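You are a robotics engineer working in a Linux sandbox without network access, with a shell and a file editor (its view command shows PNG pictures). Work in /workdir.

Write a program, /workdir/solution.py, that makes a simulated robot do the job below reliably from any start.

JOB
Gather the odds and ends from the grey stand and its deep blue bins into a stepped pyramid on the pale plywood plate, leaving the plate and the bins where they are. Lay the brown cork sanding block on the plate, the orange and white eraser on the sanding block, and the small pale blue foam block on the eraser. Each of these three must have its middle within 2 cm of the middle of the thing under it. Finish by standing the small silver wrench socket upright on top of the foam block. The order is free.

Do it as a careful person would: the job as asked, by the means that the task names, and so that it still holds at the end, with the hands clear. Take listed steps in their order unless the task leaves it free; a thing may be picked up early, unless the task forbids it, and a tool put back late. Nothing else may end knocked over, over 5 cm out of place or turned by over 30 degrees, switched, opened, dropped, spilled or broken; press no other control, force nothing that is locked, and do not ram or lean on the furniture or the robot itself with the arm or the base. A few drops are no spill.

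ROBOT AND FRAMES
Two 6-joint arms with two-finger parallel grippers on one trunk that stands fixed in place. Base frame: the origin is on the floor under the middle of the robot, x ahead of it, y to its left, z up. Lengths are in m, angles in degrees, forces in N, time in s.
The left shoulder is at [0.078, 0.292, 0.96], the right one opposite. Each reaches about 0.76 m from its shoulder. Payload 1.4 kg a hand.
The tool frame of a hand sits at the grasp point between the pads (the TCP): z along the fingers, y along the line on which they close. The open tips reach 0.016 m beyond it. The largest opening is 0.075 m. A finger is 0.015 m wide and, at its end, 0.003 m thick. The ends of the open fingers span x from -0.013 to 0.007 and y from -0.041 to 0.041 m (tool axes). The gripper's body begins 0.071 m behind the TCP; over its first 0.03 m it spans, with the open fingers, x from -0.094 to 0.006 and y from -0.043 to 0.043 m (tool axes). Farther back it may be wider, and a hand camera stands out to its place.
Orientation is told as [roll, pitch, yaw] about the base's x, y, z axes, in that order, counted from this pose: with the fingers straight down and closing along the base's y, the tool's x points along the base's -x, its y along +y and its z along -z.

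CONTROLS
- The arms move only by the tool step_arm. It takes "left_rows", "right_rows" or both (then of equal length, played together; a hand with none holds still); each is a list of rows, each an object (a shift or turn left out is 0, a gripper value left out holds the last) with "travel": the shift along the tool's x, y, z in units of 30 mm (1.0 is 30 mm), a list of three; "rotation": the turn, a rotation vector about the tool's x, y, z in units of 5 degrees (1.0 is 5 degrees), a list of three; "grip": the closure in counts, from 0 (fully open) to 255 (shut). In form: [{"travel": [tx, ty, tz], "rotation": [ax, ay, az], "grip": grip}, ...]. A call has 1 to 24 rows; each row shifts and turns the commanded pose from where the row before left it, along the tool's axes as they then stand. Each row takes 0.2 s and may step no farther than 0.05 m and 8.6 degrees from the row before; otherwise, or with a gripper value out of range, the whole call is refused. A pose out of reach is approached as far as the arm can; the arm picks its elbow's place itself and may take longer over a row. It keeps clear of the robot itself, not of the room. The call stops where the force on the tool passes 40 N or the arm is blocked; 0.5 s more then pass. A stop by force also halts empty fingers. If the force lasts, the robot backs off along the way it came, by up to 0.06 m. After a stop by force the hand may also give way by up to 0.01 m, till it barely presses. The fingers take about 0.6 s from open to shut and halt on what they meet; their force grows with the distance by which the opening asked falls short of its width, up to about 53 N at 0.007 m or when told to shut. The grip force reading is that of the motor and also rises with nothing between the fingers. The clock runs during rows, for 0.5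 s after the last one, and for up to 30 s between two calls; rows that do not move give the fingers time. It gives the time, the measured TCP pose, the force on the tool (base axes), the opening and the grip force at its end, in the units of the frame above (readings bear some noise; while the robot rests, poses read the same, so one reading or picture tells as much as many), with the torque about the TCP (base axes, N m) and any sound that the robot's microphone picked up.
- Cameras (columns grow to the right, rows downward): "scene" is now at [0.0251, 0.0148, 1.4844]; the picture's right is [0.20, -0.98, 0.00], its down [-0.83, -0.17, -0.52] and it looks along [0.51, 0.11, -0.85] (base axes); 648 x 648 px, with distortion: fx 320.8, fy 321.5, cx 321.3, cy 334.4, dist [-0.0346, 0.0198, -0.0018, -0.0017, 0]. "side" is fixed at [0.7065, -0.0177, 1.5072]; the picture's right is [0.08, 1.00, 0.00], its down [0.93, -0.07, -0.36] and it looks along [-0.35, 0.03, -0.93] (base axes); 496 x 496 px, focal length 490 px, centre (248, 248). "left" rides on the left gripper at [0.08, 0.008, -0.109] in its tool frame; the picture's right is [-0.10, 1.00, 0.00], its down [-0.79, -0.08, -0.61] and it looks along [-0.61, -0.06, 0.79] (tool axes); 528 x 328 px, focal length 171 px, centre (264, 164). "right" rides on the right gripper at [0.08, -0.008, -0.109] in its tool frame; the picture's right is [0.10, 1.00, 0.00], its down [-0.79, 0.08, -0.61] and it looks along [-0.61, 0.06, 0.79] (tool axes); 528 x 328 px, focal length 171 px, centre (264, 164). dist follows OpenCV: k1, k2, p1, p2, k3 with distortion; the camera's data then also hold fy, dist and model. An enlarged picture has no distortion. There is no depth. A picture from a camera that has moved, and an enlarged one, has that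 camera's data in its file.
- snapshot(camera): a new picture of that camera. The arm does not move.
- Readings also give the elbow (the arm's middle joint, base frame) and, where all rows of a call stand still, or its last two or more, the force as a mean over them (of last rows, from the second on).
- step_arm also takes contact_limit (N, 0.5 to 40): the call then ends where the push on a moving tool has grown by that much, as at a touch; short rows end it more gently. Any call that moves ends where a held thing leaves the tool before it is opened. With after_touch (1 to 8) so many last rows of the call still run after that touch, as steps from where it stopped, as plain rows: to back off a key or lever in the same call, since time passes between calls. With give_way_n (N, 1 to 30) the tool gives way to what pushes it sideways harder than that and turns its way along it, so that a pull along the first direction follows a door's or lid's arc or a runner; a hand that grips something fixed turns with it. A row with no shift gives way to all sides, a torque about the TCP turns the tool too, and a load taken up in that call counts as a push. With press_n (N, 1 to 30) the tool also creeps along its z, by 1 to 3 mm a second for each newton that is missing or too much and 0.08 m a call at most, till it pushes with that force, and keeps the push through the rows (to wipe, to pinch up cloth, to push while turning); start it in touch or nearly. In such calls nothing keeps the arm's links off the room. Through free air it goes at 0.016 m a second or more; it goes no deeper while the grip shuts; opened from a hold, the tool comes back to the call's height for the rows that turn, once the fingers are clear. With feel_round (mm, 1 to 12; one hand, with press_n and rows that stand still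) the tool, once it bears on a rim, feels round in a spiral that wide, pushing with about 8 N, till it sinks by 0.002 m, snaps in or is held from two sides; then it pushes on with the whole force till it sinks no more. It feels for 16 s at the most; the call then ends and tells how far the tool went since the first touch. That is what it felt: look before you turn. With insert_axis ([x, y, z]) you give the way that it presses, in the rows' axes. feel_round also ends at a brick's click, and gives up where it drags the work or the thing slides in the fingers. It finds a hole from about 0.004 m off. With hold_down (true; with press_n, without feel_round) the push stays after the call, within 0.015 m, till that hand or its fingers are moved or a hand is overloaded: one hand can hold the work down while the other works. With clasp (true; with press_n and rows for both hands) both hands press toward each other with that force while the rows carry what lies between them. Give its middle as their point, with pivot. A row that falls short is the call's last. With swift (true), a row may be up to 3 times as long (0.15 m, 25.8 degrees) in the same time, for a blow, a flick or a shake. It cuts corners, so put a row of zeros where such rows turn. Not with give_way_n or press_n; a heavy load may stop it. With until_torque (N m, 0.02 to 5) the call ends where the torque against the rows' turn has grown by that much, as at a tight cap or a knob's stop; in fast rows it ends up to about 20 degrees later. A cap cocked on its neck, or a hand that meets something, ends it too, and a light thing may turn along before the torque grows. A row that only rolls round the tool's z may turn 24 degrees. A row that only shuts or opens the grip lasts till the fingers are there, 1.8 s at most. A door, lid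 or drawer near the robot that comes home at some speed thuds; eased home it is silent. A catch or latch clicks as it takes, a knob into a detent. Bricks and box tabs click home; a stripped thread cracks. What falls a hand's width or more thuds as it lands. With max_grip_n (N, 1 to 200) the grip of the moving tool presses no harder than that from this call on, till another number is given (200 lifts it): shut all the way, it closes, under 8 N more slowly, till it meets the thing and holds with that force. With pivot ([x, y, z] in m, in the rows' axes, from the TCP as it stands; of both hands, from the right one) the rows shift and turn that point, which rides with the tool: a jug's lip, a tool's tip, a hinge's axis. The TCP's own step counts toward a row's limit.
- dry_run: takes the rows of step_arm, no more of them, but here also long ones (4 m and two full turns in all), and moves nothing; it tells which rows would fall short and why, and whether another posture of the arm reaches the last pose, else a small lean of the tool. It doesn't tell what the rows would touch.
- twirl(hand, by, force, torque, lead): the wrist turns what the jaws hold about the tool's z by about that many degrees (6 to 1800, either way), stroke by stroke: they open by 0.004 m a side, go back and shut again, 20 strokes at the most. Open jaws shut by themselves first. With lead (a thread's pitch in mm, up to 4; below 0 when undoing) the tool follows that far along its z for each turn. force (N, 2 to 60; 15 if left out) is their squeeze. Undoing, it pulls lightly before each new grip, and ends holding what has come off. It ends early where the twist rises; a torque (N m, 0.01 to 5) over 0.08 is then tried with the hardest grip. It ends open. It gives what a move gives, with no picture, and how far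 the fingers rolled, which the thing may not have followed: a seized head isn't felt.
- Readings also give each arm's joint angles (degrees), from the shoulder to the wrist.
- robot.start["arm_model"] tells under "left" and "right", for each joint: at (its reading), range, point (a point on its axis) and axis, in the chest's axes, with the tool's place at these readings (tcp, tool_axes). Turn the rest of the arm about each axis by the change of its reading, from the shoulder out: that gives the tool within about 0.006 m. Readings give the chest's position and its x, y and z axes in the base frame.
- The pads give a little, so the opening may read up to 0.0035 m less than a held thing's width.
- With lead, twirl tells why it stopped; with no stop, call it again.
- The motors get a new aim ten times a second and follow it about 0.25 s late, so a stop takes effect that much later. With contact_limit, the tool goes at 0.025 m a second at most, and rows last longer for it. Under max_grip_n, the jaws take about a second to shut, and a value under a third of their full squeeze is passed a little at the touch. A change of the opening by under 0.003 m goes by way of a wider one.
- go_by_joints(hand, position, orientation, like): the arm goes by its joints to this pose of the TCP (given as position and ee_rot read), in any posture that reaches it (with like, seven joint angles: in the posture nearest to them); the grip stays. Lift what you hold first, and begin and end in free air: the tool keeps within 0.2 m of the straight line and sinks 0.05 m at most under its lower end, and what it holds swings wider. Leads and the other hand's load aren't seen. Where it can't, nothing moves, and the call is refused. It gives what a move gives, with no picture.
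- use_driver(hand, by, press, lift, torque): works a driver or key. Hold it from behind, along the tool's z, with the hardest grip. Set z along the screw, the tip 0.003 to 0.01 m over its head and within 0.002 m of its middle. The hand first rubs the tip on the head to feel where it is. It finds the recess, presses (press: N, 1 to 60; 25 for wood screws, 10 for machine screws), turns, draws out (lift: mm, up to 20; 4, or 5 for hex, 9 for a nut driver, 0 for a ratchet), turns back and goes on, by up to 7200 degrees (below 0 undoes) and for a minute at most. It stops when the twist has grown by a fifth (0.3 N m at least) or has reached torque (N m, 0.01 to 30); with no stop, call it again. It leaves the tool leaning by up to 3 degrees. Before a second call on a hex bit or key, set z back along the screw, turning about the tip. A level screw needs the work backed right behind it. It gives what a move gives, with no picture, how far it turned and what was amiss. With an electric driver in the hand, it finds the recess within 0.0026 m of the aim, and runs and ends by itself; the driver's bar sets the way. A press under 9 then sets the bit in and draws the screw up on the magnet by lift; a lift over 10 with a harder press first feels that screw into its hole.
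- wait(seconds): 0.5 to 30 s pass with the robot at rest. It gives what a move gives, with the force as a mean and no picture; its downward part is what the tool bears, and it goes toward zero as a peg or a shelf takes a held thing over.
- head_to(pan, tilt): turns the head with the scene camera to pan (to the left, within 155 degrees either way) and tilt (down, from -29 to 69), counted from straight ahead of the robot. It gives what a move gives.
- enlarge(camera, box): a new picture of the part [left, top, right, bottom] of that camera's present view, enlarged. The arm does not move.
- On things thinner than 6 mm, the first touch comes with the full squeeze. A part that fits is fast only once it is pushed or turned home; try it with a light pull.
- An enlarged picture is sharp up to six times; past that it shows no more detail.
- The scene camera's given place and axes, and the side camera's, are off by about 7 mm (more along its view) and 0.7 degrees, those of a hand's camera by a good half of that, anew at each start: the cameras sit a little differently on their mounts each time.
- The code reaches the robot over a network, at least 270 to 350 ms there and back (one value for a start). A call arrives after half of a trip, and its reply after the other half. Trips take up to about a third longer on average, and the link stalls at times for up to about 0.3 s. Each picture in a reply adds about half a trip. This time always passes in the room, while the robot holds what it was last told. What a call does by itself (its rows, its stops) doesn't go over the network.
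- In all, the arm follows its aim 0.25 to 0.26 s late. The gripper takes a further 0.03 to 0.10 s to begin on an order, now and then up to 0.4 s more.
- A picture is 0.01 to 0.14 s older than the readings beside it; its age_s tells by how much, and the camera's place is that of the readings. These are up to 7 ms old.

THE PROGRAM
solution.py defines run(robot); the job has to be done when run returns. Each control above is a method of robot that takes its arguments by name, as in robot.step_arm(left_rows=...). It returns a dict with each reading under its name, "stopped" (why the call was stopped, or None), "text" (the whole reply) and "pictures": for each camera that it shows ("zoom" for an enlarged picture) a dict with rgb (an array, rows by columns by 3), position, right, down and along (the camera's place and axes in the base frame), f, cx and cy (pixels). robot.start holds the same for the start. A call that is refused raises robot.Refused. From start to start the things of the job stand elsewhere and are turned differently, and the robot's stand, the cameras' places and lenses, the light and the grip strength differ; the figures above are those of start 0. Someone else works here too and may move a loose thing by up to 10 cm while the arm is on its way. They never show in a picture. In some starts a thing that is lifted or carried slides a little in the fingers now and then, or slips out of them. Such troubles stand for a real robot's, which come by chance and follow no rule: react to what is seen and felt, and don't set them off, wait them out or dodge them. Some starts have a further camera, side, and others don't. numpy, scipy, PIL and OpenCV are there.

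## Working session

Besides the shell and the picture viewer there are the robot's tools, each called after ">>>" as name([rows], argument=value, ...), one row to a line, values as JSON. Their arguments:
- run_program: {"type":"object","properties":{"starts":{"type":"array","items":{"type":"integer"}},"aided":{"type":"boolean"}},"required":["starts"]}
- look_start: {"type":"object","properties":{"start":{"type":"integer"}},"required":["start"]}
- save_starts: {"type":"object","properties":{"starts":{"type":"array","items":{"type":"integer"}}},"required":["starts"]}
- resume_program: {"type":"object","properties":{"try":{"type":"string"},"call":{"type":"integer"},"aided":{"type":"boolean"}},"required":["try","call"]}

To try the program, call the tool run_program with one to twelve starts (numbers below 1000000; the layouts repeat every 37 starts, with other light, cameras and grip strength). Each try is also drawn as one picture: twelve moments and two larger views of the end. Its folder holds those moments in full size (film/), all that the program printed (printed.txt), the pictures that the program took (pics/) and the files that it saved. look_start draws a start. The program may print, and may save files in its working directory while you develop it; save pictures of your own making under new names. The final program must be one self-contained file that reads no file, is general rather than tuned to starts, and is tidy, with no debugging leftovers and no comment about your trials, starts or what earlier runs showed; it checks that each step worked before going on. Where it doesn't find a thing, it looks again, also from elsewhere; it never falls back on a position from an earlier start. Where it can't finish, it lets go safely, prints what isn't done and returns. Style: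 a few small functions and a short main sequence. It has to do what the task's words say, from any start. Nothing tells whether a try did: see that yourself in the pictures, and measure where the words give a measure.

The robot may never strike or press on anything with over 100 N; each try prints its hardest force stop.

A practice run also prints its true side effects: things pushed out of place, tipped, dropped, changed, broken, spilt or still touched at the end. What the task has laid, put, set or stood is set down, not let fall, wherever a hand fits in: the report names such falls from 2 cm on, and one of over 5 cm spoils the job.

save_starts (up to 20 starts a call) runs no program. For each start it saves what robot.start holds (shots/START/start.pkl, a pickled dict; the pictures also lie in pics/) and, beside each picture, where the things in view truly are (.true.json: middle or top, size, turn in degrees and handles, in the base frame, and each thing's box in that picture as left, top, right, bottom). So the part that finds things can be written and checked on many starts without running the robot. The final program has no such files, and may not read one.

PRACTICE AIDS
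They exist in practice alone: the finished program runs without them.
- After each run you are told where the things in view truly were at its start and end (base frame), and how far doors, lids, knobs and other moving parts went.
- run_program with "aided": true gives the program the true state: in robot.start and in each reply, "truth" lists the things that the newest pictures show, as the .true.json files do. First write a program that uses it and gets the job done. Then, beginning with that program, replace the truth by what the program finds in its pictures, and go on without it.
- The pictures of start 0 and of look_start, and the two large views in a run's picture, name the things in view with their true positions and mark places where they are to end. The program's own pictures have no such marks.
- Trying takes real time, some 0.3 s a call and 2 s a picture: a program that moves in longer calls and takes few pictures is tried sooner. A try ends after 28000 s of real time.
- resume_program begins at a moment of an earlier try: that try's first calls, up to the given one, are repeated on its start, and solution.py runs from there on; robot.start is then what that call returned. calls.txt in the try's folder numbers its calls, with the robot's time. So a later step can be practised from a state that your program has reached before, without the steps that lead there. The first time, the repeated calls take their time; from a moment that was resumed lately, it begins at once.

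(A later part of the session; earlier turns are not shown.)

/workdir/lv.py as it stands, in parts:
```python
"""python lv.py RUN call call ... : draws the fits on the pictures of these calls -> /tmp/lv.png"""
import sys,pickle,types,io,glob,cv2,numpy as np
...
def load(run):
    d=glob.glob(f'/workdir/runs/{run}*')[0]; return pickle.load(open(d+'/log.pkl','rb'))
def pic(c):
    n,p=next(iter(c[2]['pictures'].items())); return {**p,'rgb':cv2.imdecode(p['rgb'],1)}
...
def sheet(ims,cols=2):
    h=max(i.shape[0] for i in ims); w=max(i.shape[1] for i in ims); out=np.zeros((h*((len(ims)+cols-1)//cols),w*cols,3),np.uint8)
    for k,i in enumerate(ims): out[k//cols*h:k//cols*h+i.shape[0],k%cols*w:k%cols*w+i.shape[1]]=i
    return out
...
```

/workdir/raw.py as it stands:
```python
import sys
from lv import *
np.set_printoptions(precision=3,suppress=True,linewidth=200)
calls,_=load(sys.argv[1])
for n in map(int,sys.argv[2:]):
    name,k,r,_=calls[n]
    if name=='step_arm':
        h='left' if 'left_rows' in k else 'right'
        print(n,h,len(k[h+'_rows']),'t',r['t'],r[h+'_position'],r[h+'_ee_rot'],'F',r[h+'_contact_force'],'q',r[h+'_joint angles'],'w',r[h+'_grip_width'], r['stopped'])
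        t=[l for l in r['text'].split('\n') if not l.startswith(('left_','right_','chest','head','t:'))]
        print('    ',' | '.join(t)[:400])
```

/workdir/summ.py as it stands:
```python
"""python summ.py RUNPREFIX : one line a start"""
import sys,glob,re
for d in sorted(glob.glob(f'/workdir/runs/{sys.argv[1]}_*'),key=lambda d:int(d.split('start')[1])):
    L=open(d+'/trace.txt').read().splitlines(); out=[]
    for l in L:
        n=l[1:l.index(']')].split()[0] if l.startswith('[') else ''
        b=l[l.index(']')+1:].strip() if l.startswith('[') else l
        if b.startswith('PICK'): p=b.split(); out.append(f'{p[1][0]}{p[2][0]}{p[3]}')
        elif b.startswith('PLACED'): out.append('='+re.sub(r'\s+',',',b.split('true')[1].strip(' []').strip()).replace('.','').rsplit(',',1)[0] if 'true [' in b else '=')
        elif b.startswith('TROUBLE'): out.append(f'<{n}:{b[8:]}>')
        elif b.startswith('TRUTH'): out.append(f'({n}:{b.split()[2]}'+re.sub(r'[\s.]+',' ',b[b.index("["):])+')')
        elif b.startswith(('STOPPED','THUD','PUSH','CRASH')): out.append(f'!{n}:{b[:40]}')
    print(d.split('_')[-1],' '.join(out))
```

>>> run_program(starts=[18,20,25,11,26,27,28,29], aided=true)

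```text
start 18: the program ran to its end; ended at 320 s after 186 calls; force stops 0; side effects: none; picture: runs/017_start18/film.png
truly, at the start (base frame, m): sanding block middle [0.672, -0.076, 0.615], turned 180.0 degrees; plywood hatch blank middle [0.311, -0.061, 0.606], turned -42.0 degrees; eraser middle [0.337, 0.169, 0.61], turned 180.0 degrees; foam offcut middle [0.507, 0.149, 0.615], turned 180.0 degrees; wrench socket middle [0.506, -0.124, 0.614], turned 9.0 degrees; tubing bin middle [0.337, 0.169, 0.662], turned 180.0 degrees; spares bin middle [0.507, 0.169, 0.662], turned 180.0 degrees; maroon dust sheet middle [0.247, 0.501, 0.67], its own corners [[0.571, 0.532, 0.372], [-0.058, 0.516, 0.382], [-0.092, 0.474, 0.484], [0.566, 0.474, 0.492]], 7% lying open
truly, at the end (base frame, m): sanding block middle [0.311, -0.063, 0.627], turned 138.0 degrees; plywood hatch blank middle [0.311, -0.061, 0.606], turned -42.0 degrees; eraser middle [0.31, -0.066, 0.648], turned 137.0 degrees; foam offcut middle [0.311, -0.065, 0.664], turned 136.0 degrees; wrench socket middle [0.308, -0.065, 0.689], turned 10.0 degrees
The stack stands.

start 20: the program ran to its end; ended at 1667 s after 744 calls; force stops 0; side effects: offcut tipped; socket was dropped, not set down; picture: runs/017_start20/film.png
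truly, at the start (base frame, m): sanding block middle [0.702, 0.077, 0.615], turned 180.0 degrees; plywood hatch blank middle [0.409, -0.107, 0.606], turned 103.0 degrees; eraser middle [0.337, 0.247, 0.61], turned 180.0 degrees; foam offcut middle [0.507, 0.227, 0.615], turned 180.0 degrees; wrench socket middle [0.52, -0.131, 0.614], turned 25.0 degrees; tubing bin middle [0.337, 0.247, 0.662], turned 180.0 degrees; spares bin middle [0.507, 0.247, 0.662], turned 180.0 degrees; maroon dust sheet middle [0.247, 0.501, 0.67], its own corners [[0.571, 0.532, 0.372], [-0.058, 0.516, 0.382], [-0.092, 0.474, 0.484], [0.566, 0.474, 0.492]], 7% lying open
truly, at the end (base frame, m): sanding block middle [0.412, -0.11, 0.627], turned 103.0 degrees; plywood hatch blank middle [0.409, -0.107, 0.606], turned 103.0 degrees; eraser middle [0.411, -0.112, 0.648], turned 102.0 degrees; foam offcut middle [0.41, -0.11, 0.665], turned -78.0 degrees; wrench socket middle [-0.052, -0.193, 0.06], turned -165.0 degrees; tubing bin middle [0.337, 0.247, 0.662], turned 180.0 degrees
the socket is not where it was
the socket is not where it was
the socket is not where it was
the socket is not where it was
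no hand can take the socket where it belongs
the socket is not where it was
the socket is not where it was
the socket is not where it was
the socket is not where it was
the socket is not where it was
the socket is not where it was
no hand can take the socket where it belongs
the socket is not where it was
no hand can take the socket where it belongs
the socket is not where it was
the socket is not where it was
Not stacked: socket

start 25: the program ran to its end; ended at 180 s after 102 calls; force stops 0; side effects: none; picture: runs/017_start25/film.png
truly, at the start (base frame, m): sanding block middle [0.602, -0.436, 0.615], turned 135.0 degrees; plywood hatch blank middle [0.34, -0.197, 0.606], turned 111.0 degrees; eraser middle [0.499, -0.048, 0.61], turned 135.0 degrees; foam offcut middle [0.605, -0.182, 0.615], turned 135.0 degrees; wrench socket middle [0.338, -0.379, 0.614], turned -105.0 degrees; tubing bin middle [0.499, -0.048, 0.662], turned 135.0 degrees; spares bin middle [0.619, -0.168, 0.662], turned 135.0 degrees; maroon dust sheet middle [0.599, 0.18, 0.67], its own corners [[0.851, -0.027, 0.372], [0.395, 0.406, 0.382], [0.34, 0.4, 0.484], [0.806, -0.065, 0.492]], 7% lying open
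truly, at the end (base frame, m): sanding block middle [0.34, -0.197, 0.627], turned 126.0 degrees; plywood hatch blank middle [0.34, -0.197, 0.606], turned 111.0 degrees; eraser middle [0.34, -0.196, 0.648], turned 126.0 degrees; foam offcut middle [0.342, -0.193, 0.664], turned 125.0 degrees; wrench socket middle [0.34, -0.191, 0.689], turned -129.0 degrees
The stack stands.

start 11: the program ran to its end; ended at 481 s after 261 calls; force stops 0; side effects: offcut tipped; picture: runs/017_start11/film.png
truly, at the start (base frame, m): sanding block middle [0.674, -0.02, 0.615], turned 180.0 degrees; plywood hatch blank middle [0.471, -0.115, 0.606], turned -86.0 degrees; eraser middle [0.437, 0.152, 0.61], turned 180.0 degrees; foam offcut middle [0.607, 0.132, 0.615], turned 180.0 degrees; wrench socket middle [0.394, -0.185, 0.614], turned -35.0 degrees; tubing bin middle [0.437, 0.152, 0.662], turned 180.0 degrees; spares bin middle [0.607, 0.152, 0.662], turned 180.0 degrees; maroon dust sheet middle [0.347, 0.501, 0.67], its own corners [[0.671, 0.532, 0.372], [0.042, 0.516, 0.382], [0.008, 0.474, 0.484], [0.666, 0.474, 0.492]], 7% lying open
truly, at the end (base frame, m): sanding block middle [0.477, -0.112, 0.627], turned -90.0 degrees; plywood hatch blank middle [0.471, -0.115, 0.606], turned -86.0 degrees; eraser middle [0.48, -0.116, 0.648], turned -90.0 degrees; foam offcut middle [0.485, -0.12, 0.666], turned 95.0 degrees; wrench socket middle [0.486, -0.119, 0.692], turned -85.0 degrees
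the foam is not where it was
The stack stands.

start 26: the program ran to its end; ended at 190 s after 105 calls; force stops 0; side effects: none; picture: runs/017_start26/film.png
truly, at the start (base frame, m): sanding block middle [0.69, -0.153, 0.615], turned 180.0 degrees; plywood hatch blank middle [0.496, -0.056, 0.606], turned 100.0 degrees; eraser middle [0.387, 0.169, 0.61], turned 180.0 degrees; foam offcut middle [0.557, 0.149, 0.615], turned 180.0 degrees; wrench socket middle [0.405, -0.182, 0.614], turned -94.0 degrees; tubing bin middle [0.387, 0.169, 0.662], turned 180.0 degrees; spares bin middle [0.557, 0.169, 0.662], turned 180.0 degrees; maroon dust sheet middle [0.297, 0.501, 0.67], its own corners [[0.621, 0.532, 0.372], [-0.008, 0.516, 0.382], [-0.042, 0.474, 0.484], [0.616, 0.474, 0.492]], 7% lying open
truly, at the end (base frame, m): sanding block middle [0.498, -0.056, 0.627], turned -80.0 degrees; plywood hatch blank middle [0.496, -0.056, 0.606], turned 100.0 degrees; eraser middle [0.501, -0.059, 0.648], turned 113.0 degrees; foam offcut middle [0.504, -0.064, 0.664], turned -83.0 degrees; wrench socket middle [0.503, -0.064, 0.689], turned -97.0 degrees
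The stack stands.

start 27: the program ran to its end; ended at 238 s after 131 calls; force stops 0; side effects: none; picture: runs/017_start27/film.png
truly, at the start (base frame, m): sanding block middle [0.673, -0.025, 0.615], turned 180.0 degrees; plywood hatch blank middle [0.511, -0.111, 0.606], turned -17.0 degrees; eraser middle [0.387, 0.24, 0.61], turned 180.0 degrees; foam offcut middle [0.557, 0.22, 0.615], turned 180.0 degrees; wrench socket middle [0.375, -0.057, 0.614], turned 88.0 degrees; tubing bin middle [0.387, 0.24, 0.662], turned 180.0 degrees; spares bin middle [0.557, 0.24, 0.662], turned 180.0 degrees; maroon dust sheet middle [0.297, 0.501, 0.67], its own corners [[0.621, 0.532, 0.372], [-0.008, 0.516, 0.382], [-0.042, 0.474, 0.484], [0.616, 0.474, 0.492]], 7% lying open
truly, at the end (base frame, m): sanding block middle [0.51, -0.111, 0.627], turned 163.0 degrees; plywood hatch blank middle [0.511, -0.111, 0.606], turned -17.0 degrees; eraser middle [0.508, -0.112, 0.648], turned 163.0 degrees; foam offcut middle [0.51, -0.114, 0.664], turned -168.0 degrees; wrench socket middle [0.507, -0.115, 0.689], turned 85.0 degrees
The stack stands.

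start 28: the program ran to its end; ended at 201 s after 112 calls; force stops 0; side effects: none; picture: runs/017_start28/film.png
truly, at the start (base frame, m): sanding block middle [0.685, -0.042, 0.615], turned 180.0 degrees; plywood hatch blank middle [0.476, 0.067, 0.606], turned -29.0 degrees; eraser middle [0.387, 0.276, 0.61], turned 180.0 degrees; foam offcut middle [0.557, 0.256, 0.615], turned 180.0 degrees; wrench socket middle [0.437, -0.189, 0.614], turned 51.0 degrees; tubing bin middle [0.387, 0.276, 0.662], turned 180.0 degrees; spares bin middle [0.557, 0.276, 0.662], turned 180.0 degrees; maroon dust sheet middle [0.297, 0.501, 0.67], its own corners [[0.621, 0.532, 0.372], [-0.008, 0.516, 0.382], [-0.042, 0.474, 0.484], [0.616, 0.474, 0.492]], 7% lying open
truly, at the end (base frame, m): sanding block middle [0.475, 0.068, 0.627], turned -179.0 degrees; plywood hatch blank middle [0.476, 0.067, 0.606], turned -29.0 degrees; eraser middle [0.475, 0.069, 0.648], turned -178.0 degrees; foam offcut middle [0.476, 0.068, 0.664], turned 167.0 degrees; wrench socket middle [0.473, 0.064, 0.689], turned 79.0 degrees; tubing bin middle [0.387, 0.276, 0.662], turned 180.0 degrees
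The stack stands.

start 29: the program ran to its end; ended at 174 s after 98 calls; force stops 0; side effects: none; picture: runs/017_start29/film.png
truly, at the start (base frame, m): sanding block middle [0.563, -0.118, 0.615], turned 180.0 degrees; plywood hatch blank middle [0.384, -0.054, 0.606], turned -155.0 degrees; eraser middle [0.345, 0.15, 0.61], turned 180.0 degrees; foam offcut middle [0.515, 0.13, 0.615], turned 180.0 degrees; wrench socket middle [0.372, -0.166, 0.614], turned -40.0 degrees; tubing bin middle [0.345, 0.15, 0.662], turned 180.0 degrees; spares bin middle [0.515, 0.15, 0.662], turned 180.0 degrees; maroon dust sheet middle [0.295, 0.452, 0.67], its own corners [[0.616, 0.488, 0.369], [-0.014, 0.472, 0.393], [-0.037, 0.446, 0.468], [0.619, 0.422, 0.493]], 8% lying open; blue parts bin middle [0.745, 0.155, 0.637], turned -169.0 degrees; spanner middle [0.747, 0.14, 0.608], turned -92.0 degrees
truly, at the end (base frame, m): sanding block middle [0.384, -0.056, 0.627], turned -170.0 degrees; plywood hatch blank middle [0.384, -0.054, 0.606], turned -155.0 degrees; eraser middle [0.382, -0.056, 0.648], turned -171.0 degrees; foam offcut middle [0.387, -0.06, 0.664], turned -169.0 degrees; wrench socket middle [0.384, -0.062, 0.689], turned -48.0 degrees
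The stack stands.
```

```bash
cd /workdir; python summ.py 017 | cut -c1-1500
```

```text
start11 br4.3 =6,3 el2.9 =2,-4 fl1.7 =6,-5 fr0.0 =-2,0 sr0.1 =1,3 sr0.2 fr0.3 <185:the foam is not where it was> fr9.1 =-6,1 fr2.3 =5,-4 sr0.4 =1,1
start18 br1.4 (7:block[ 25 -70 0 ] tilt 0) (32:block[-3 -2 0 ] tilt 0) =30,-33 el0.5 =-1,1 er0.1 bl0.2 =0,-2 er0.2 =-2,-2 fl0.7 =1,1 sr0.0 =-3,0
start20 bl2.0 =3,-3 el0.6 =-1,-2 fl0.7 =4,1 sr0.0 (102:foam[-100 -23 -53 ] tilt 90) !102:THUD (103:socket[-65 -81 -97 ] tilt 0) !103:THUD <104:the socket is not where it was> fl3.1 =-1,2 sr1.1 <153:the socket is not where it was> sr1.2 <183:the socket is not where it was> sr1.4 <213:the socket is not where it was> <256:no hand can take the socket where it belongs> !300:PUSH socket left y-0 p-0 r-0 [ 13.7 -17. <303:the socket is not where it was> sr0.8 <371:the socket is not where it was> sl17.9 <422:the socket is not where it was> sr1.1 <454:the socket is not where it was> sl15.1 <543:the socket is not where it was> sl16.5 <555:the socket is not where it was> <559:no hand can take the socket where it belongs> sr1.4 <591:the socket is not where it was> <637:no hand can take the socket where it belongs> sr1.0 <673:the socket is not where it was> sr0.6 <743:the socket is not where it was>
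start25 br1.0 =0,0 er0.4 =0,1 fr3.0 =2,3 sr0.0 =-2,2
start26 br1.3 =2,0 el1.5 =3,-3 fl1.2 =3,-5 sr0.1 =-1,0
start27 br2.2 =-1,0 el0.4 er0.0 =-2,-1 fl1.6 =2,-2 sr0.0 =-3,-1
start28 br2.0 =-1,1 el0.4 =0,1 fl0.5 =1,-1 sr0.7 =-3,-4
start29 br0.3 =0,-1 el0.4 =-2,-1 fl0.8 =5,-4 sr0.0 =-3,-2
```

```bash
cd /workdir; awk '/PICK foam/{f=1} f' runs/017_start20/trace.txt | head -90 | cut -c1-190
```

```text
[ 60  99.2] PICK foam left 0.7 y-90 p20 r-0 to eraser
[ 61 102.7]     grip 0.0650 -> 0.0651 
[ 62 106.5]     move l 345 miss [ 2.  -1.6  1.3]
[ 63 106.5]   look l z0.769 jump [-1.5  0.5  0.4]  foa:0.86/0.69/0 bin:0.59/0.73/1
[ 64 109.0]     move l 57 miss [-0.  -1.6  2.4]
[ 65 109.0]   look l z0.715 jump [-0.3  1.2 -0.9]  foa:0.84/0.69/1 bin:0.59/0.73/0
[ 65 109.0]  plan 0.5 w65 y-90 p20 r-0 [-0.   6.6 12.2]
[ 66 111.2]     move l 29 miss [-2.   0.1  1.6]
[ 67 111.2]   look l z0.689 jump [-0.2  0.7 -0.1]  foa:0.83/0.70/0
[ 68 113.5]     move l 35 miss [-2.2  0.8 -1.5]
[ 69 113.5]   look l z0.652 jump [-0.2  0.2 -0.3]  foa:0.98/0.68/0
[ 70 115.3]     move l 2 miss [-0.2  0.1  0.1]
[ 71 117.0]     move l 25 miss [ 0.1 -0.  -0.7]
[ 72 117.0]   look l z0.626 jump [-0.3 -0.3 -0.4]  foa:1.00/0.65/0
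[ 73 120.4]     grip 0.0000 -> 0.0343 [-5.  -0.9 -0.6]
[ 74 122.1]     move l 30 miss [ 2.5 -0.9  2.3]
[ 74 122.1] PLACE foam
[ 75 127.6]     move l 372 miss [-0.5  0.7  0.8]
[ 76 127.6]   look l z0.722 jump [1.1 1.4 0.5] held [-1.5 -0.3] 0.7 foa:0.98/0.68/1 era:0.89/0.70/1 blo:0.99/0.62/1 pla:0.99/0.59/1 bin:0.45/0.59/1 bin:0.86/0.58/1
[ 77 130.0]     move l 35 miss [-0.4 -1.  -0.4]
[ 78 130.0]   look l z0.686 jump [-1.6 -0.3  0.2] held [0.  0.2] 0.4 foa:0.99/0.72/0 era:0.92/0.64/1 blo:0.99/0.61/2 pla:0.97/0.58/3 bin:0.81/0.52/0
[ 79 132.3]     move l 12 miss [ 2.5 -1.   2.2]
[ 80 133.8]     grip 0.0643 -> 0.0645 [-6.3 -6.   0.5]
[ 81 135.8]     move l 50 miss [ 0.3  0.1 -1.9]
[ 82 135.8]   look l z0.725 jump [1.  0.6 0.9]  foa:0.95/0.58/1 era:0.89/0.66/2 blo:1.00/0.61/0 pla:1.00/0.59/2 soc:0.67/0.52/1 bin:0.43/0.60/0 bin:0.84/0.56/1
[ 82 135.8] PLACED foam believed [ 1.2 -0.4 17.3] true [ 4.  1. 17.]
[ 82 135.8] PICK socket right 0.0 y-0 p4 r0 to foam
[ 83 145.1]     move l 553 miss [-3.8 -0.8 -3.9]
[ 84 146.6]     grip 0.0486 -> 0.0487 
[ 85 151.2]     move r 463 miss [ 0.2 -1.9 -3.3]
[ 86 151.2]   look r z0.682 jump [ 6.8 11.5 -2.8]  soc:0.80/0.42/4 foa:0.00/0.00/0 blo:0.99/0.63/2 pla:1.00/0.67/3 bin:0.95/0.70/2
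[ 87 153.4]     move r 15 miss [ 0.9  0.6 -0.8]
[ 88 153.4]   look r z0.684 jump [ 0.5  0.7 -0.1]  soc:0.80/0.44/1 blo:0.99/0.61/0 pla:1.00/0.68/1 bin:0.93/0.70/0
[ 88 153.4]  plan 0.0 w49 y-0 p4 r0 [-4.4  0.3 11. ]
[ 89 155.8]     move r 29 miss [ 0.1  0.5 -0.6]
[ 90 155.8]   look r z0.655 jump [0.  1.  0.1]  soc:0.66/0.54/1 blo:1.00/0.61/0 pla:0.99/0.67/1
[ 91 158.1]     move r 30 miss [-1.1  1.3  1.2]
[ 92 158.1]   look r z0.626 jump [ 0.7  1.  -0. ]  soc:0.50/0.63/2 blo:1.00/0.61/0
[ 93 161.1]     grip 0.0000 -> 0.0184 [-3.4 -3.5 -5.6]
[ 94 162.8]     move r 35 miss [-4.5 -0.2 -4.4]
[ 94 162.8] PLACE socket
[ 95 164.9]     move r 142 miss [-0.9 -0.4  1.2]
[ 96 164.9]   look r z0.748 jump [-0.3 -2.1  1.7] held [-7.8 -1.7] -5.2 soc:0.96/0.52/14 soc:1.09/0.59/2 foa:0.97/0.66/0 blo:1.00/0.65/1 pla:1.00/0.68/2 bin:0.52/0.64/0 bin:0.88/0.64/1
[ 97 167.1]     move r 8 miss [ 2.  -1.9  0.1]
[ 98 168.4]     move r 3 miss [-0.3  0.4 -0.3]
[ 99 170.1]     move r 35 miss [-1.3  0.5 -0.3]
[100 170.1]   look r z0.711 jump [-0.7  0.3 -0.2] held [-0.3 -0. ] -0.2 soc:0.99/0.60/0 blo:1.00/0.65/0 pla:1.00/0.59/1 bin:0.87/0.63/0
[101 172.4]     move r 12 miss [ 0.7  0.  -0.3]
[102 173.8]    TRUTH moved foam [-100.  -23.  -53.] tilt 90
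[102 173.8]    THUD
[102 173.8]     grip 0.0484 -> 0.0483 [397.4  -1.  531. ]
[103 175.9]    TRUTH moved socket [-65. -81. -97.] tilt 0
[103 175.9]    THUD
[103 175.9]     move r 50 miss [ 0.5 -0.  -2.4]
[104 175.9]   look r z0.747 jump [ 0.6 -1.4  0.3]  soc:0.00/0.00/0 foa:0.00/0.00/0 era:0.00/0.00/0 blo:1.00/0.65/0 pla:1.00/0.68/1 bin:0.57/0.66/0 bin:0.88/0.61/1 soc:0.00/0.00/0 foa:0.00/0.
[104 175.9] TROUBLE the socket is not where it was
[104 175.9] INSPECT [ 409.7 -113.3  690.3] ['foam', 'socket']
[105 178.4]     move r 72 miss [ 1.6 -2.2  0.4]
[106 178.4]   look r z0.796 jump [-1.4  0.1 -0.3]  era:0.73/0.77/1 blo:1.00/0.61/0 pla:1.00/0.66/2 bin:0.67/0.68/3
[107 178.4]   locate foam True foa:0.99/0.54/0 [ 308.8 -136.7  612.5] yaw103 [-6.2 -2.7  0.5] -77.0
[107 178.4]   locate socket False soc:0.00/0.00/0
[108 185.9]     move r 353 miss [-5.1  2.1  3.8]
[110 185.9]   head False soc:0.79/0.23/1 [664.1 413.4 609.2] [716.1 606.4 549.2]
[111 185.9]   head False soc:0.66/0.23/0 [290.8 409.1 609.2] [342.8 602.1 549.2]
[111 185.9] INSPECT [332.9 249.3 662.5] ['socket']
[112 194.3]     move l 284 miss [ 1.  -0.7 -1.8]
[113 194.3]   look l z0.799 jump [-2.9 -0.5  0.8]  era:0.80/0.70/1 blo:1.00/0.59/1 pla:0.99/0.61/1 foa:1.00/0.43/0 bin:0.85/0.71/4
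[114 194.3]   locate socket False soc:0.00/0.00/0
[114 194.3] INSPECT [503.7 249.1 662.4] ['socket']
[115 201.0]     move l 150 miss [ 1.1  4.  -0.2]
[116 201.0]   look l z0.801 jump [-1.  -0.5  0.1]  bin:0.71/0.71/1
[119 201.0]   locate socket False soc:0.56/0.32/0
[119 201.0] INSPECT [400. 100.] ['socket']
[120 209.4]     move l 229 miss [-0.4 -0.2 -4.3]
[121 209.4]   look l z0.800 jump [ 1.8 -0.2  0.1]  era:0.81/0.71/1 blo:0.99/0.55/2 pla:0.99/0.62/0 foa:1.00/0.46/0 bin:0.68/0.73/3 bin:0.78/0.59/1
[122 209.4]   locate socket False soc:0.00/0.00/0
[122 209.4] INSPECT [ 400. -100.] ['socket']
[123 216.1]     move l 171 miss [-0.9  1.4  5.3]
[124 216.1]   look l z0.806 jump [-0.8 -1.4  0.4]  era:0.68/0.73/0 blo:0.99/0.54/0 pla:0.99/0.63/0 foa:1.00/0.47/0 bin:0.96/0.71/3
[124 216.1]   locate socket False soc:0.00/0.00/0
[124 216.1] INSPECT [ 400. -300.] ['socket']
[125 223.0]     move l 462 miss [ 0.9 -1.7  4.2]
[126 226.5]     move r 307 miss [-3.8 -0.6 -6. ]
[127 226.5]   look r z0.789 jump [-1.1 -1.  -0.2]  era:0.82/0.58/1 blo:1.00/0.65/2 foa:1.00/0.55/1 pla:0.99/0.48/3 bin:0.83/0.65/1
[128 226.5]   locate socket True soc:0.42/0.51/0 [ 266.1 -231.1  609.3] yaw137 [318.1 -38.1 549.3] -165.0
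[128 226.5] PICK foam left 3.1 y-159 p28 r-0 to eraser
[129 234.6]     move r 307 miss [ 0.6 -1.4  5. ]
[131 241.5]     move l 589 miss [-0.6  0.1 -0.3]
[132 241.5]   look l z0.684 jump [-2.9  0.4  0.7]  foa:1.00/0.42/1 soc:0.00/0.00/0
[132 241.5]  plan 2.7 w65 y-159 p28 r0 [ 1.  11.4  7.2]
```

```bash
cd /workdir; python raw.py 017_start20 99 101 102 103; cat > zoomv.py <<'E'
"""python zoomv.py RUN call... : crops round the fingertips, with fits and the believed things -> /tmp/lv.png"""
import sys
from lv import *
calls,fits=load(sys.argv[1]); ims=[]; K=3
for n in map(int,[a for a in sys.argv[2:] if a!='raw']):
    c=calls[n]; p=pic(c); im=cv2.resize(p['rgb'][...,::-1],None,fx=K,fy=K,interpolation=cv2.INTER_CUBIC)
    if 'raw' not in sys.argv:
        for f in fits:
            if f[0]==n and f[1] not in ('bin','plate'):
                for e in f[6]:
                    if np.abs(e).max()<5000: cv2.polylines(im,[np.round(((e+.5)*K-.5)*16).astype(np.int32)],False,(0,255,0) if f[7] else (0,0,255),1,cv2.LINE_AA,4)
    im=im[250:750,264*K-250:264*K+250].copy(); cv2.putText(im,str(n),(4,16),0,.6,(0,255,255),2); ims.append(im)
cv2.imwrite('/tmp/lv.png',sheet(ims,3)); print('ok')
E
python zoomv.py 017_start20 78 82 92 96 100 104; python - <<'E'
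import sys; sys.path.insert(0,'/workdir')
from lv import *
calls,fits=load('017_start20')
for n in range(92,104):
    print(n,calls[n][0],[(t['name'][:6],t['centre'],t.get('tilt'),t['yaw']) for t in calls[n][2].get('truth') or [] if t['name'] in ('wrench socket','foam offcut','eraser')])
E
```

```text
99 right 4 t 170.1 [0.4004, -0.1047, 0.7108] [0.1, 0.6, -6.6] F [-0.4, -0.1, 0.8] q [26.2, 55.0, 0.0, 88.3, 37.2, 89.6, 32.8] w 0.0184 None
     right joints allow a turn about the tool's z of: [80.0, -150.0]
101 right 4 t 172.4 [0.4014, -0.1047, 0.6984] [0.1, 1.0, -6.8] F [-2.7, -1.2, 1.2] q [26.0, 57.2, 0.0, 87.5, 36.0, 89.4, 32.8] w 0.0184 None
     right joints allow a turn about the tool's z of: [80.0, -150.0]
102 right 2 t 173.8 [0.4021, -0.1044, 0.6984] [0.1, 1.1, -6.8] F [-4.0, -1.5, 2.0] q [26.0, 57.4, 0.0, 87.0, 36.4, 89.4, 32.8] w 0.0483 None
     right joints allow a turn about the tool's z of: [80.0, -150.0] | heard: thud
103 right 6 t 175.9 [0.4026, -0.1044, 0.7464] [0.1, 1.4, -6.8] F [0.6, -0.3, -1.3] q [26.0, 51.1, 0.0, 86.4, 43.6, 89.2, 32.7] w 0.0483 None
     right joints allow a turn about the tool's z of: [80.0, -150.0] | heard: thud
ok
92 snapshot [('eraser', [0.411, -0.112, 0.648], 0, 102.0), ('foam o', [0.415, -0.111, 0.665], 0, -76.0), ('wrench', [0.52, -0.131, 0.614], 0, 25.0)]
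93 step_arm [('eraser', [0.411, -0.112, 0.648], 0, 102.0), ('foam o', [0.415, -0.111, 0.665], 0, -76.0), ('wrench', [0.519, -0.131, 0.614], 0, 25.0)]
94 step_arm [('eraser', [0.411, -0.112, 0.648], 0, 102.0), ('foam o', [0.415, -0.111, 0.665], 0, -76.0), ('wrench', [0.515, -0.131, 0.644], 1, 24.0)]
95 step_arm [('eraser', [0.411, -0.112, 0.648], 0, 102.0), ('foam o', [0.415, -0.111, 0.665], 0, -76.0), ('wrench', [0.414, -0.108, 0.743], 0, 21.0)]
96 snapshot [('eraser', [0.411, -0.112, 0.648], 0, 102.0), ('foam o', [0.415, -0.111, 0.665], 0, -76.0), ('wrench', [0.414, -0.108, 0.743], 0, 21.0)]
97 step_arm [('eraser', [0.411, -0.112, 0.648], 0, 102.0), ('foam o', [0.415, -0.111, 0.665], 0, -76.0), ('wrench', [0.409, -0.112, 0.743], 4, 20.0)]
98 step_arm [('eraser', [0.411, -0.112, 0.648], 0, 102.0), ('foam o', [0.415, -0.111, 0.665], 0, -76.0), ('wrench', [0.407, -0.111, 0.743], 4, 20.0)]
99 step_arm [('eraser', [0.411, -0.112, 0.648], 0, 102.0), ('foam o', [0.415, -0.111, 0.665], 0, -76.0), ('wrench', [0.406, -0.111, 0.708], 4, 20.0)]
100 snapshot [('eraser', [0.411, -0.112, 0.648], 0, 102.0), ('foam o', [0.415, -0.111, 0.665], 0, -76.0), ('wrench', [0.406, -0.111, 0.708], 4, 20.0)]
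101 step_arm [('eraser', [0.411, -0.112, 0.648], 0, 102.0), ('foam o', [0.415, -0.111, 0.665], 0, -76.0), ('wrench', [0.406, -0.11, 0.695], 5, 20.0)]
102 step_arm [('eraser', [0.411, -0.112, 0.648], 0, 102.0), ('foam o', [0.315, -0.134, 0.612], 90, -77.0), ('wrench', [0.013, -0.112, 0.157], 85, 110.0)]
103 step_arm [('eraser', [0.411, -0.112, 0.648], 0, 102.0), ('foam o', [0.315, -0.134, 0.612], 90, -77.0), ('wrench', [-0.052, -0.193, 0.06], 0, -165.0)]
```

View /tmp/lv.png

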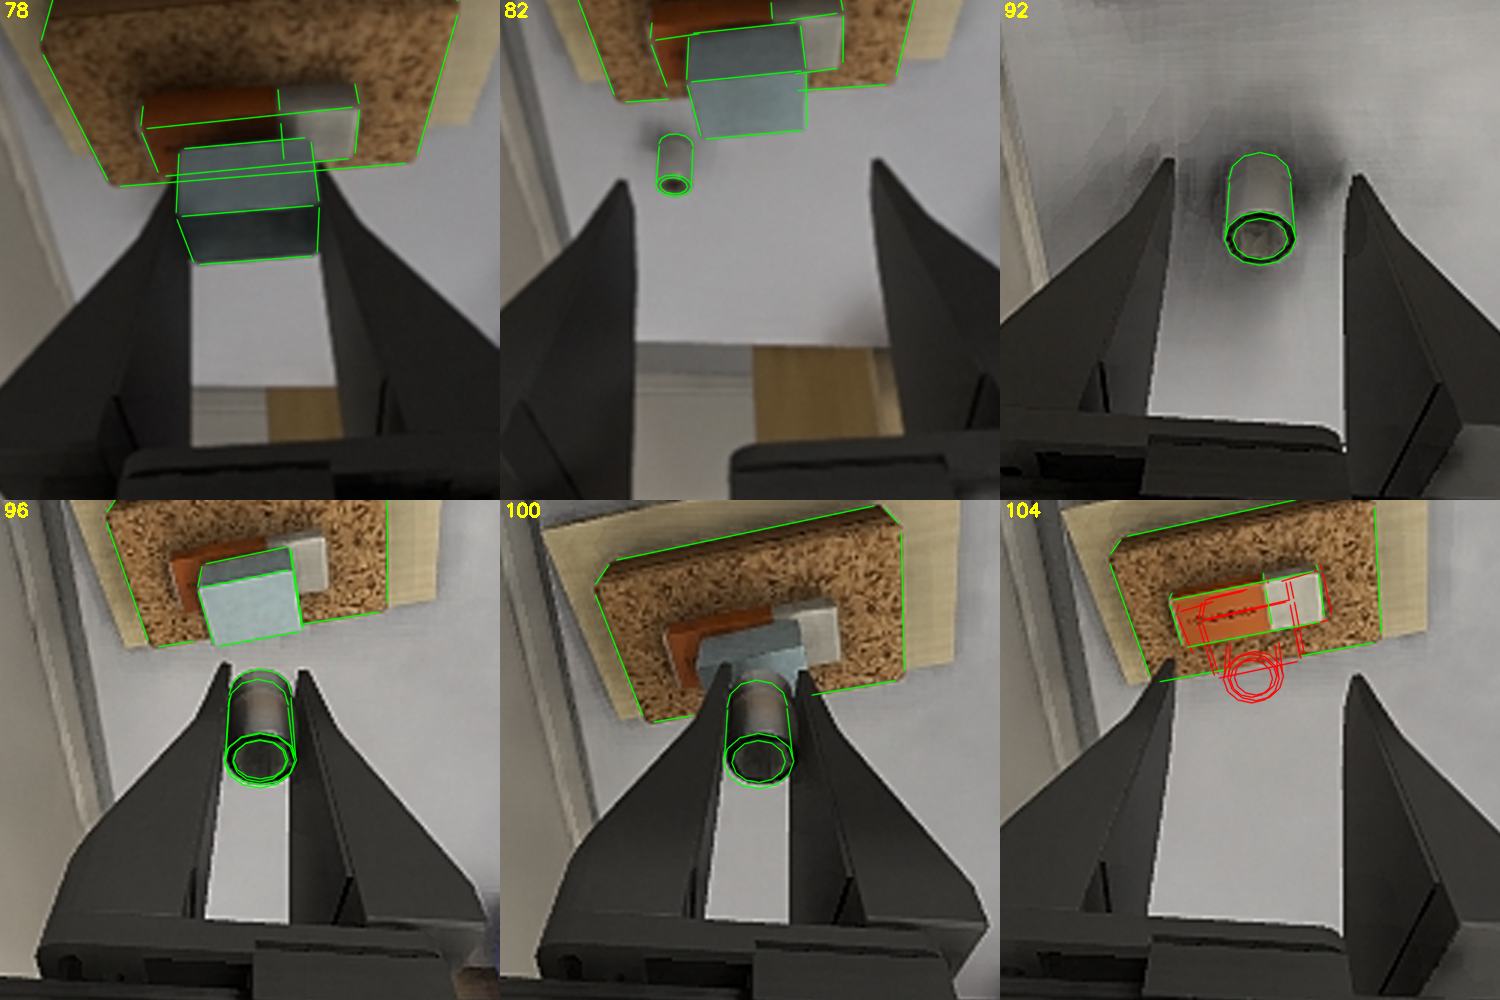

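```bash
cd /workdir; python raw.py 017_start20 89 91 93 94 95 | grep -v allow; grep -h "grip 0.0000 ->" runs/01[247]_*/trace.txt | grep '\[ *-\?[0-9]' | awk '{w=$(NF-3); print}' | sed 's/.*-> //' | tr -d '[]' | awk 'NF==4{k=($1<0.0195)?"socket":($1<0.0235)?"eraser":($1<0.04)?"foam":"wide"; print k,$4}' | sort -k1,1 -k2,2n | awk '{a[$1]=a[$1]" "$2} END{for(k in a)print k,a[k]}'
```

```text
89 right 3 t 155.8 [0.5172, -0.1249, 0.6518] [0.4, -4.0, -2.0] F [-1.6, -1.5, 0.6] q [19.4, 82.8, 0.0, 43.9, 49.4, 91.1, 21.4] w 0.0487 None
91 right 4 t 158.1 [0.5154, -0.1234, 0.6234] [0.0, -3.6, -2.4] F [-6.0, -2.3, 3.1] q [19.7, 88.5, 0.0, 38.9, 49.3, 91.3, 22.1] w 0.0487 None
93 right 2 t 161.1 [0.5136, -0.1239, 0.6178] [0.0, -3.6, -2.4] F [0.4, -0.4, 0.2] q [19.7, 88.8, 0.0, 39.7, 48.2, 91.3, 22.1] w 0.0184 None
94 right 4 t 162.8 [0.5095, -0.124, 0.6484] [-0.3, -2.8, -2.7] F [5.3, 2.5, -2.2] q [19.9, 83.0, 0.0, 44.6, 50.0, 91.4, 22.5] w 0.0184 None
95 right 6 t 164.9 [0.4093, -0.1022, 0.7469] [0.0, -3.6, -5.6] F [4.5, 2.5, -2.5] q [27.0, 48.8, 0.0, 89.9, 38.3, 92.0, 32.5] w 0.0184 None
eraser  -2.1 -1.9 -1.1 -0.9 -0.9 -0.8 -0.7 -0.7 -0.6 -0.5 -0.3 -0.2 -0.2 -0.2 -0.1 -0.1 -0. -0. -0. 0. 0. 0. 0.1 0.1 0.1 0.2 0.2 0.2
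socket  -5.6 -2.2 -1.8 -1.4 -1.3 -1.2 -1. -0.9 -0.9 -0.8 -0.8 -0.6 -0.6 -0.5 -0.5 -0.4 -0.4 -0.3 -0.1 -0.1 -0. 0. 0.1 0.3 0.4 0.4 0.4 0.8 1.6 2.9
wide  -5. -1.1 -0.8 -0.6 -0.5 -0.4 -0.2 -0.2 -0.1 -0.1 -0.1 -0. 0. 0.1 0.1 0.1 0.1 0.2 0.2 0.2 0.3 0.3 0.3 0.4 0.5 1.5 1.7 1.9 2.3 2.7
foam  -11.9 -9.3 -7. -6.5 -5.7 -3.3 -3.2 -2.9 -2.7 -2.5 -2.4 -2.3 -2.2 -1.9 -1.8 -1.8 -1.7 -1.4 -1.3 -1. -0.9 -0.7 -0.6 -0.6 -0.6 -0.4 -0.3 -0. 0.1 1.
```

```bash
cd /workdir; awk '/PICK foam/{f=1} f' runs/017_start11/trace.txt | grep -v "move [lr] [0-9]* miss" | cut -c1-170 | head -84
```

```text
[ 80 164.3] PICK foam left 1.7 y-85 p28 r3 to eraser
[ 81 168.9]     grip 0.0490 -> 0.0491 
[ 83 173.4]   look l z0.734 jump [ 2.4  2.  -0.9]  foa:0.88/0.71/2 bin:0.63/0.72/1
[ 83 173.4]  plan 1.9 w49 y-85 p32 r3 [-0.9  8.1 16.6]
[ 85 176.4]   look l z0.693 jump [ 0.   1.3 -0.5]  foa:0.91/0.70/1
[ 88 179.9]   look l z0.658 jump [ 0.3  0.5 -0.6]  foa:1.00/0.67/1
[ 90 182.3]   look l z0.626 jump [ 2.3 -0.1 -0.9]  foa:0.62/0.64/4
[ 92 186.2]     grip 0.0000 -> 0.0341 [-3.4  3.3 -0.6]
[ 93 188.3] PLACE foam
[ 95 193.4]   look l z0.724 jump [-3.1 -0.7  2. ] held [-1.5  0.3] 0.9 foa:0.98/0.58/1 era:0.96/0.64/0 blo:0.99/0.63/2 pla:0.98/0.58/2 bin:0.34/0.67/0 bin:0.95/0.60/1
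[100 199.8]   look l z0.689 jump [-0.2 -0.3  0.7] held [-0.4  0.7] 0.5 foa:0.97/0.61/0 soc:0.95/0.55/1 era:0.99/0.55/1 blo:1.00/0.66/1 pla:0.94/0.59/2 bin:0.23/0.67/0 bin
[102 203.4]     grip 0.0641 -> 0.0644 [-9.3 -1.1  2.4]
[104 205.4]   look l z0.739 jump [ 3.8 -0.6  1.7]  foa:0.92/0.56/2 era:0.97/0.65/1 blo:0.98/0.62/1 pla:1.00/0.59/1 bin:0.28/0.67/0 bin:0.93/0.54/0
[104 205.4] PLACED foam believed [ 7.3 -3.8 17.3] true [ 6. -5. 17.]
[104 205.4] PICK foam right 0.0 y-3 p0 r-0 to eraser
[106 213.5]     grip 0.0650 -> 0.0649 
[108 217.8]   look r z0.734 jump [-1.3  0.4  0. ]  foa:0.91/0.56/0 era:0.90/0.55/1 blo:0.97/0.60/0 soc:0.50/0.55/1 pla:0.99/0.65/3 bin:0.47/0.59/0 bin:0.84/0.52/3
[108 217.8]  plan 0.0 w65 y-3 p-0 r0 [ 0.   3.8 11.7]
[111 221.5]   look r z0.703 jump [ 1.3  0.4 -0.1]  foa:0.87/0.58/1 era:0.86/0.52/1 blo:0.97/0.59/0 soc:0.50/0.55/1 pla:0.99/0.65/3 bin:0.50/0.59/1 bin:0.90/0.45/2
[114 225.2]   look r z0.677 jump [0.3 0.6 0.1]  foa:0.86/0.60/0 era:0.90/0.61/1 blo:0.96/0.60/0 soc:0.74/0.53/1 pla:0.98/0.65/3 bin:0.53/0.58/0 bin:0.94/0.53/1
[115 228.8]     grip 0.0000 -> 0.0346 [-5.  -1.7 -2.9]
[116 230.4] PLACE foam
[118 231.7]   look r z0.722 jump [ 0.7 -0.1  0.8] held [-0.5 -0.6] 0.6 foa:0.98/0.57/0 era:0.92/0.47/0 blo:0.99/0.58/0 soc:0.50/0.56/0 pla:0.98/0.63/3 bin:0.48/0.58/0 bin
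[120 234.3]   look r z0.688 jump [-0.1  0.5 -0.8] held [ 0.3 -0.2] 0.8 foa:0.99/0.57/0 era:0.00/0.00/0 blo:0.99/0.57/0 soc:0.66/0.52/1 pla:0.99/0.58/2 bin:0.51/0.59/0 bin
[125 242.3]     grip 0.0646 -> 0.0641 [-3.6 -0.7 -2.1]
[127 244.4]   look r z0.724 jump [-0.4 -1.3  1.5]  foa:0.94/0.61/0 era:0.00/0.00/0 blo:0.97/0.59/0 soc:0.50/0.56/0 pla:0.98/0.63/2 bin:0.44/0.60/0 bin:0.76/0.50/1
[127 244.4] PLACED foam believed [-1.9  0.5 17.2] true [-2.  0. 17.]
[127 244.4] PICK socket right 0.1 y-15 p4 r0 to foam
[128 249.7]     grip 0.0485 -> 0.0484 
[130 251.9]   look r z0.687 jump [ 1.4 -0.8 -2.1]  soc:0.62/0.45/0 foa:0.00/0.00/0 blo:0.97/0.57/1 pla:0.98/0.63/1 bin:0.54/0.58/0 bin:0.89/0.57/1
[130 251.9]  plan 0.0 w49 y-15 p4 r0 [-4.2  1.2 11. ]
[132 254.8]   look r z0.655 jump [ 0.2 -0.   0.1]  soc:0.49/0.39/0 blo:1.00/0.70/0 pla:0.98/0.62/1 bin:0.55/0.64/0 bin:0.89/0.56/1
[135 258.4]   look r z0.625 jump [ 0.6 -0.1 -0.4]  soc:0.33/0.46/1 blo:1.00/0.71/0 pla:1.00/0.62/1 bin:0.86/0.56/0
[136 261.4]     grip 0.0000 -> 0.0181 [-6.7 -3.4 -0.1]
[137 263.1] PLACE socket
[139 265.3]   look r z0.744 jump [-0.5  0.6  0.4] held [0.1 0.3] -0.2 soc:0.97/0.63/0 foa:0.94/0.67/0 era:0.95/0.51/1 blo:0.98/0.59/0 pla:0.98/0.63/1 bin:0.43/0.62/0 bin:
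[141 268.0]   look r z0.711 jump [-0.4  1.   0.2] held [0.2 0.1] 0.2 soc:1.03/0.54/0 foa:1.00/0.59/0 era:0.92/0.59/1 blo:0.99/0.58/0 pla:0.98/0.62/1 bin:0.44/0.61/0 bin:0
[147 276.9]     grip 0.0481 -> 0.0483 [-6.5 -3.  -0.2]
[149 278.9]   look r z0.750 jump [-0.3  0.7  0.6]  soc:0.84/0.58/0 foa:0.95/0.64/0 era:0.95/0.49/0 blo:0.99/0.59/0 pla:0.98/0.63/1 bin:0.43/0.64/0 bin:0.81/0.53/5
[149 278.9] PLACED socket believed [ 2.2  2.5 24.9] true [ 1.  3. 25.]
[149 278.9] PICK socket right 0.2 y-15 p4 r-0 to [ 547.9 -121.8  600. ]
[151 287.6]   look r z0.762 jump [-0.1 -0.2  0.1]  soc:0.85/0.58/0 foa:0.90/0.62/0 era:0.95/0.48/1 blo:0.98/0.59/0 pla:0.97/0.64/1 bin:0.41/0.64/0 bin:0.83/0.53/1
[151 287.6]  plan 0.2 w49 y-15 p4 r-0 [-4.3  0.9 11. ]
[153 290.4]   look r z0.731 jump [ 0.1  0.4 -1. ]  soc:0.80/0.57/0 foa:0.87/0.59/0 era:0.00/0.00/0 blo:0.99/0.57/0 pla:0.98/0.62/0 bin:0.43/0.62/0 bin:0.79/0.53/3
[155 293.1]   look r z0.700 jump [ 0.4 -0.1  0.1]  soc:0.78/0.59/0 foa:0.87/0.59/1 era:0.91/0.50/0 blo:1.00/0.57/0 pla:0.99/0.59/0 bin:0.45/0.60/0 bin:0.87/0.53/1
[156 296.3]     grip 0.0000 -> 0.0181 [-5.8 -2.3 -0.5]
[157 298.0] PLACE socket
[159 301.1]   look r z0.668 jump [ 1.3 -0.8  0.6] held [0. 0.] -0.0 soc:0.95/0.53/0 foa:0.99/0.58/0 blo:1.00/0.58/1 pla:0.99/0.60/0
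[161 303.5]   look r z0.635 jump [ 0.3  0.4 -0.2] held [-0.  -0.1] -0.1 soc:0.81/0.47/0 foa:0.98/0.46/0 blo:1.00/0.61/0 pla:0.99/0.60/0
[164 308.5]     grip 0.0481 -> 0.0484 [-3.3 -3.8  0. ]
[166 310.6]   look r z0.681 jump [-0.5  1.3  1.3]  soc:0.67/0.45/0 foa:0.96/0.60/0 blo:1.00/0.56/1 pla:0.99/0.59/0
[166 310.6] PICK foam right 0.3 y-1 p-0 r-0 to eraser
[167 313.4]     grip 0.0651 -> 0.0655 
[169 316.7]   look r z0.739 jump [0.1 1.3 0.6]  foa:0.97/0.60/0 blo:0.99/0.58/1 pla:0.99/0.64/1 soc:0.55/0.41/1 bin:0.47/0.57/0 bin:0.82/0.56/1
[169 316.7]  plan 0.0 w65 y-1 p0 r-0 [-0.   3.7 11.7]
[171 319.4]   look r z0.702 jump [-0.5  0.1 -1.1]  foa:0.97/0.57/0 blo:0.99/0.56/1 pla:0.99/0.63/0 soc:0.59/0.46/1 bin:0.50/0.57/1 bin:0.82/0.46/1
[174 323.0]   look r z0.676 jump [-0.2  0.3  0.1]  foa:0.97/0.59/0 blo:0.99/0.55/0 pla:0.99/0.50/0 soc:0.60/0.59/0 bin:0.54/0.58/0
[175 326.6]     grip 0.0000 -> 0.0345 [-6.6 -2.1 -2.5]
[176 328.3] PLACE foam
[178 329.6]   look r z0.720 jump [ 4.  -0.7  0.6] held [-0.7 -0.6] 1.1 foa:1.00/0.56/1 era:0.95/0.48/1 blo:0.99/0.58/0 pla:0.98/0.64/3 bin:0.47/0.58/1 bin:0.84/0.51/1
[181 333.4]   look r z0.683 jump [-0.1  1.3 -0.8] held [ 0.2 -0.2] 0.6 foa:0.99/0.54/0 blo:0.99/0.58/1 pla:0.99/0.63/0 bin:0.48/0.58/0 bin:0.92/0.50/0
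[183 337.2]     grip 0.0645 -> 0.0644 [-44.4  -0.5  44.5]
[185 339.3]   look r z0.723 jump [0.3 0.1 0.5]  foa:0.50/0.24/15 era:0.00/0.00/0 blo:0.99/0.59/0 pla:0.98/0.65/1 soc:0.78/0.52/1 bin:0.46/0.59/0 bin:0.84/0.47/1 foa:0.51/
[185 339.3] TROUBLE the foam is not where it was
[185 339.3] INSPECT [ 483.8 -118.2  664. ] ['foam']
[187 343.1]   look r z0.792 jump [-0.6 -1.4 -0.3]  era:0.77/0.70/1 blo:0.99/0.59/1 pla:0.99/0.58/1 soc:0.65/0.34/1 bin:0.86/0.59/3
[188 343.1]   locate foam True foa:0.79/0.46/0 [ 525.3 -121.   612.5] yaw91 [-2.7 -3.  -6.5] -90.0
[188 343.1] PICK foam right 9.1 y1 p28 r-0 to eraser
[190 358.9]   look r z0.691 jump [1.5 1.5 1.1]  foa:1.00/0.40/2 era:0.93/0.61/0 blo:0.97/0.63/1 soc:0.82/0.49/1 bin:0.40/0.55/0 bin:0.97/0.55/0
[192 362.5]   look r z0.691 jump [-0.3 -0.9 -0.5]  foa:1.00/0.38/0 era:0.93/0.57/0 blo:0.97/0.62/0 soc:0.82/0.47/0 bin:0.94/0.57/0
[194 366.1]   look r z0.687 jump [ 1.6 -0.6  0.9]  foa:1.00/0.41/2 era:0.92/0.62/1 blo:0.98/0.63/0 soc:0.86/0.49/0 bin:0.40/0.60/0 bin:0.98/0.55/0
[194 366.1]  plan 8.1 w65 y1 p28 r-0 [-0.  16.4 -7.2]
[196 368.5]   look r z0.657 jump [ 0.1 -0.4 -0.3]  era:0.99/0.65/1 blo:0.99/0.63/0 soc:0.84/0.50/0 bin:0.70/0.55/2
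[198 370.8]   look r z0.631 jump [ 0.3  0.3 -0.4]  era:0.99/0.64/1 blo:0.99/0.65/0 pla:0.94/0.54/1 bin:0.29/0.41/0
[199 374.4]     grip 0.0000 -> 0.0343 [ 1.1 -2.4 -7. ]
[200 376.5] PLACE foam
[203 383.4]   look r z0.718 jump [ 0.9  0.1 -0.7] held [-3.8  2.6] 19.5 foa:0.80/0.25/0 foa:0.88/0.59/6 soc:0.69/0.49/0 bin:0.72/0.37/0
[205 386.0]   look r z0.730 jump [ 0.4 -1.4  1.2] held [-0.1  0. ] 2.2 foa:0.90/0.58/1 pla:0.99/0.62/1 soc:0.69/0.28/1 bin:0.91/0.48/1
[207 388.4]   look r z0.693 jump [0.2 0.7 0.2] held [0.4 0.6] 2.5 foa:0.93/0.71/2 blo:1.00/0.56/0 pla:0.99/0.60/0 soc:0.73/0.30/2 bin:0.87/0.49/0
[210 394.1]     grip 0.0643 -> 0.0648 [-2.1 -4.1 -2.6]
[212 396.0]   look r z0.734 jump [-4.4  1.3 -0.1]  foa:0.88/0.57/1 era:0.88/0.51/2 blo:0.98/0.51/1 pla:0.99/0.66/0 soc:0.66/0.35/1 bin:0.88/0.49/0
[212 396.0] PLACED foam believed [-7.7  1.7 18.2] true [-6.  1. 18.]
[212 396.0] PICK foam right 2.3 y60 p-0 r0 to eraser
[213 398.6]     grip 0.0550 -> 0.0548 
```

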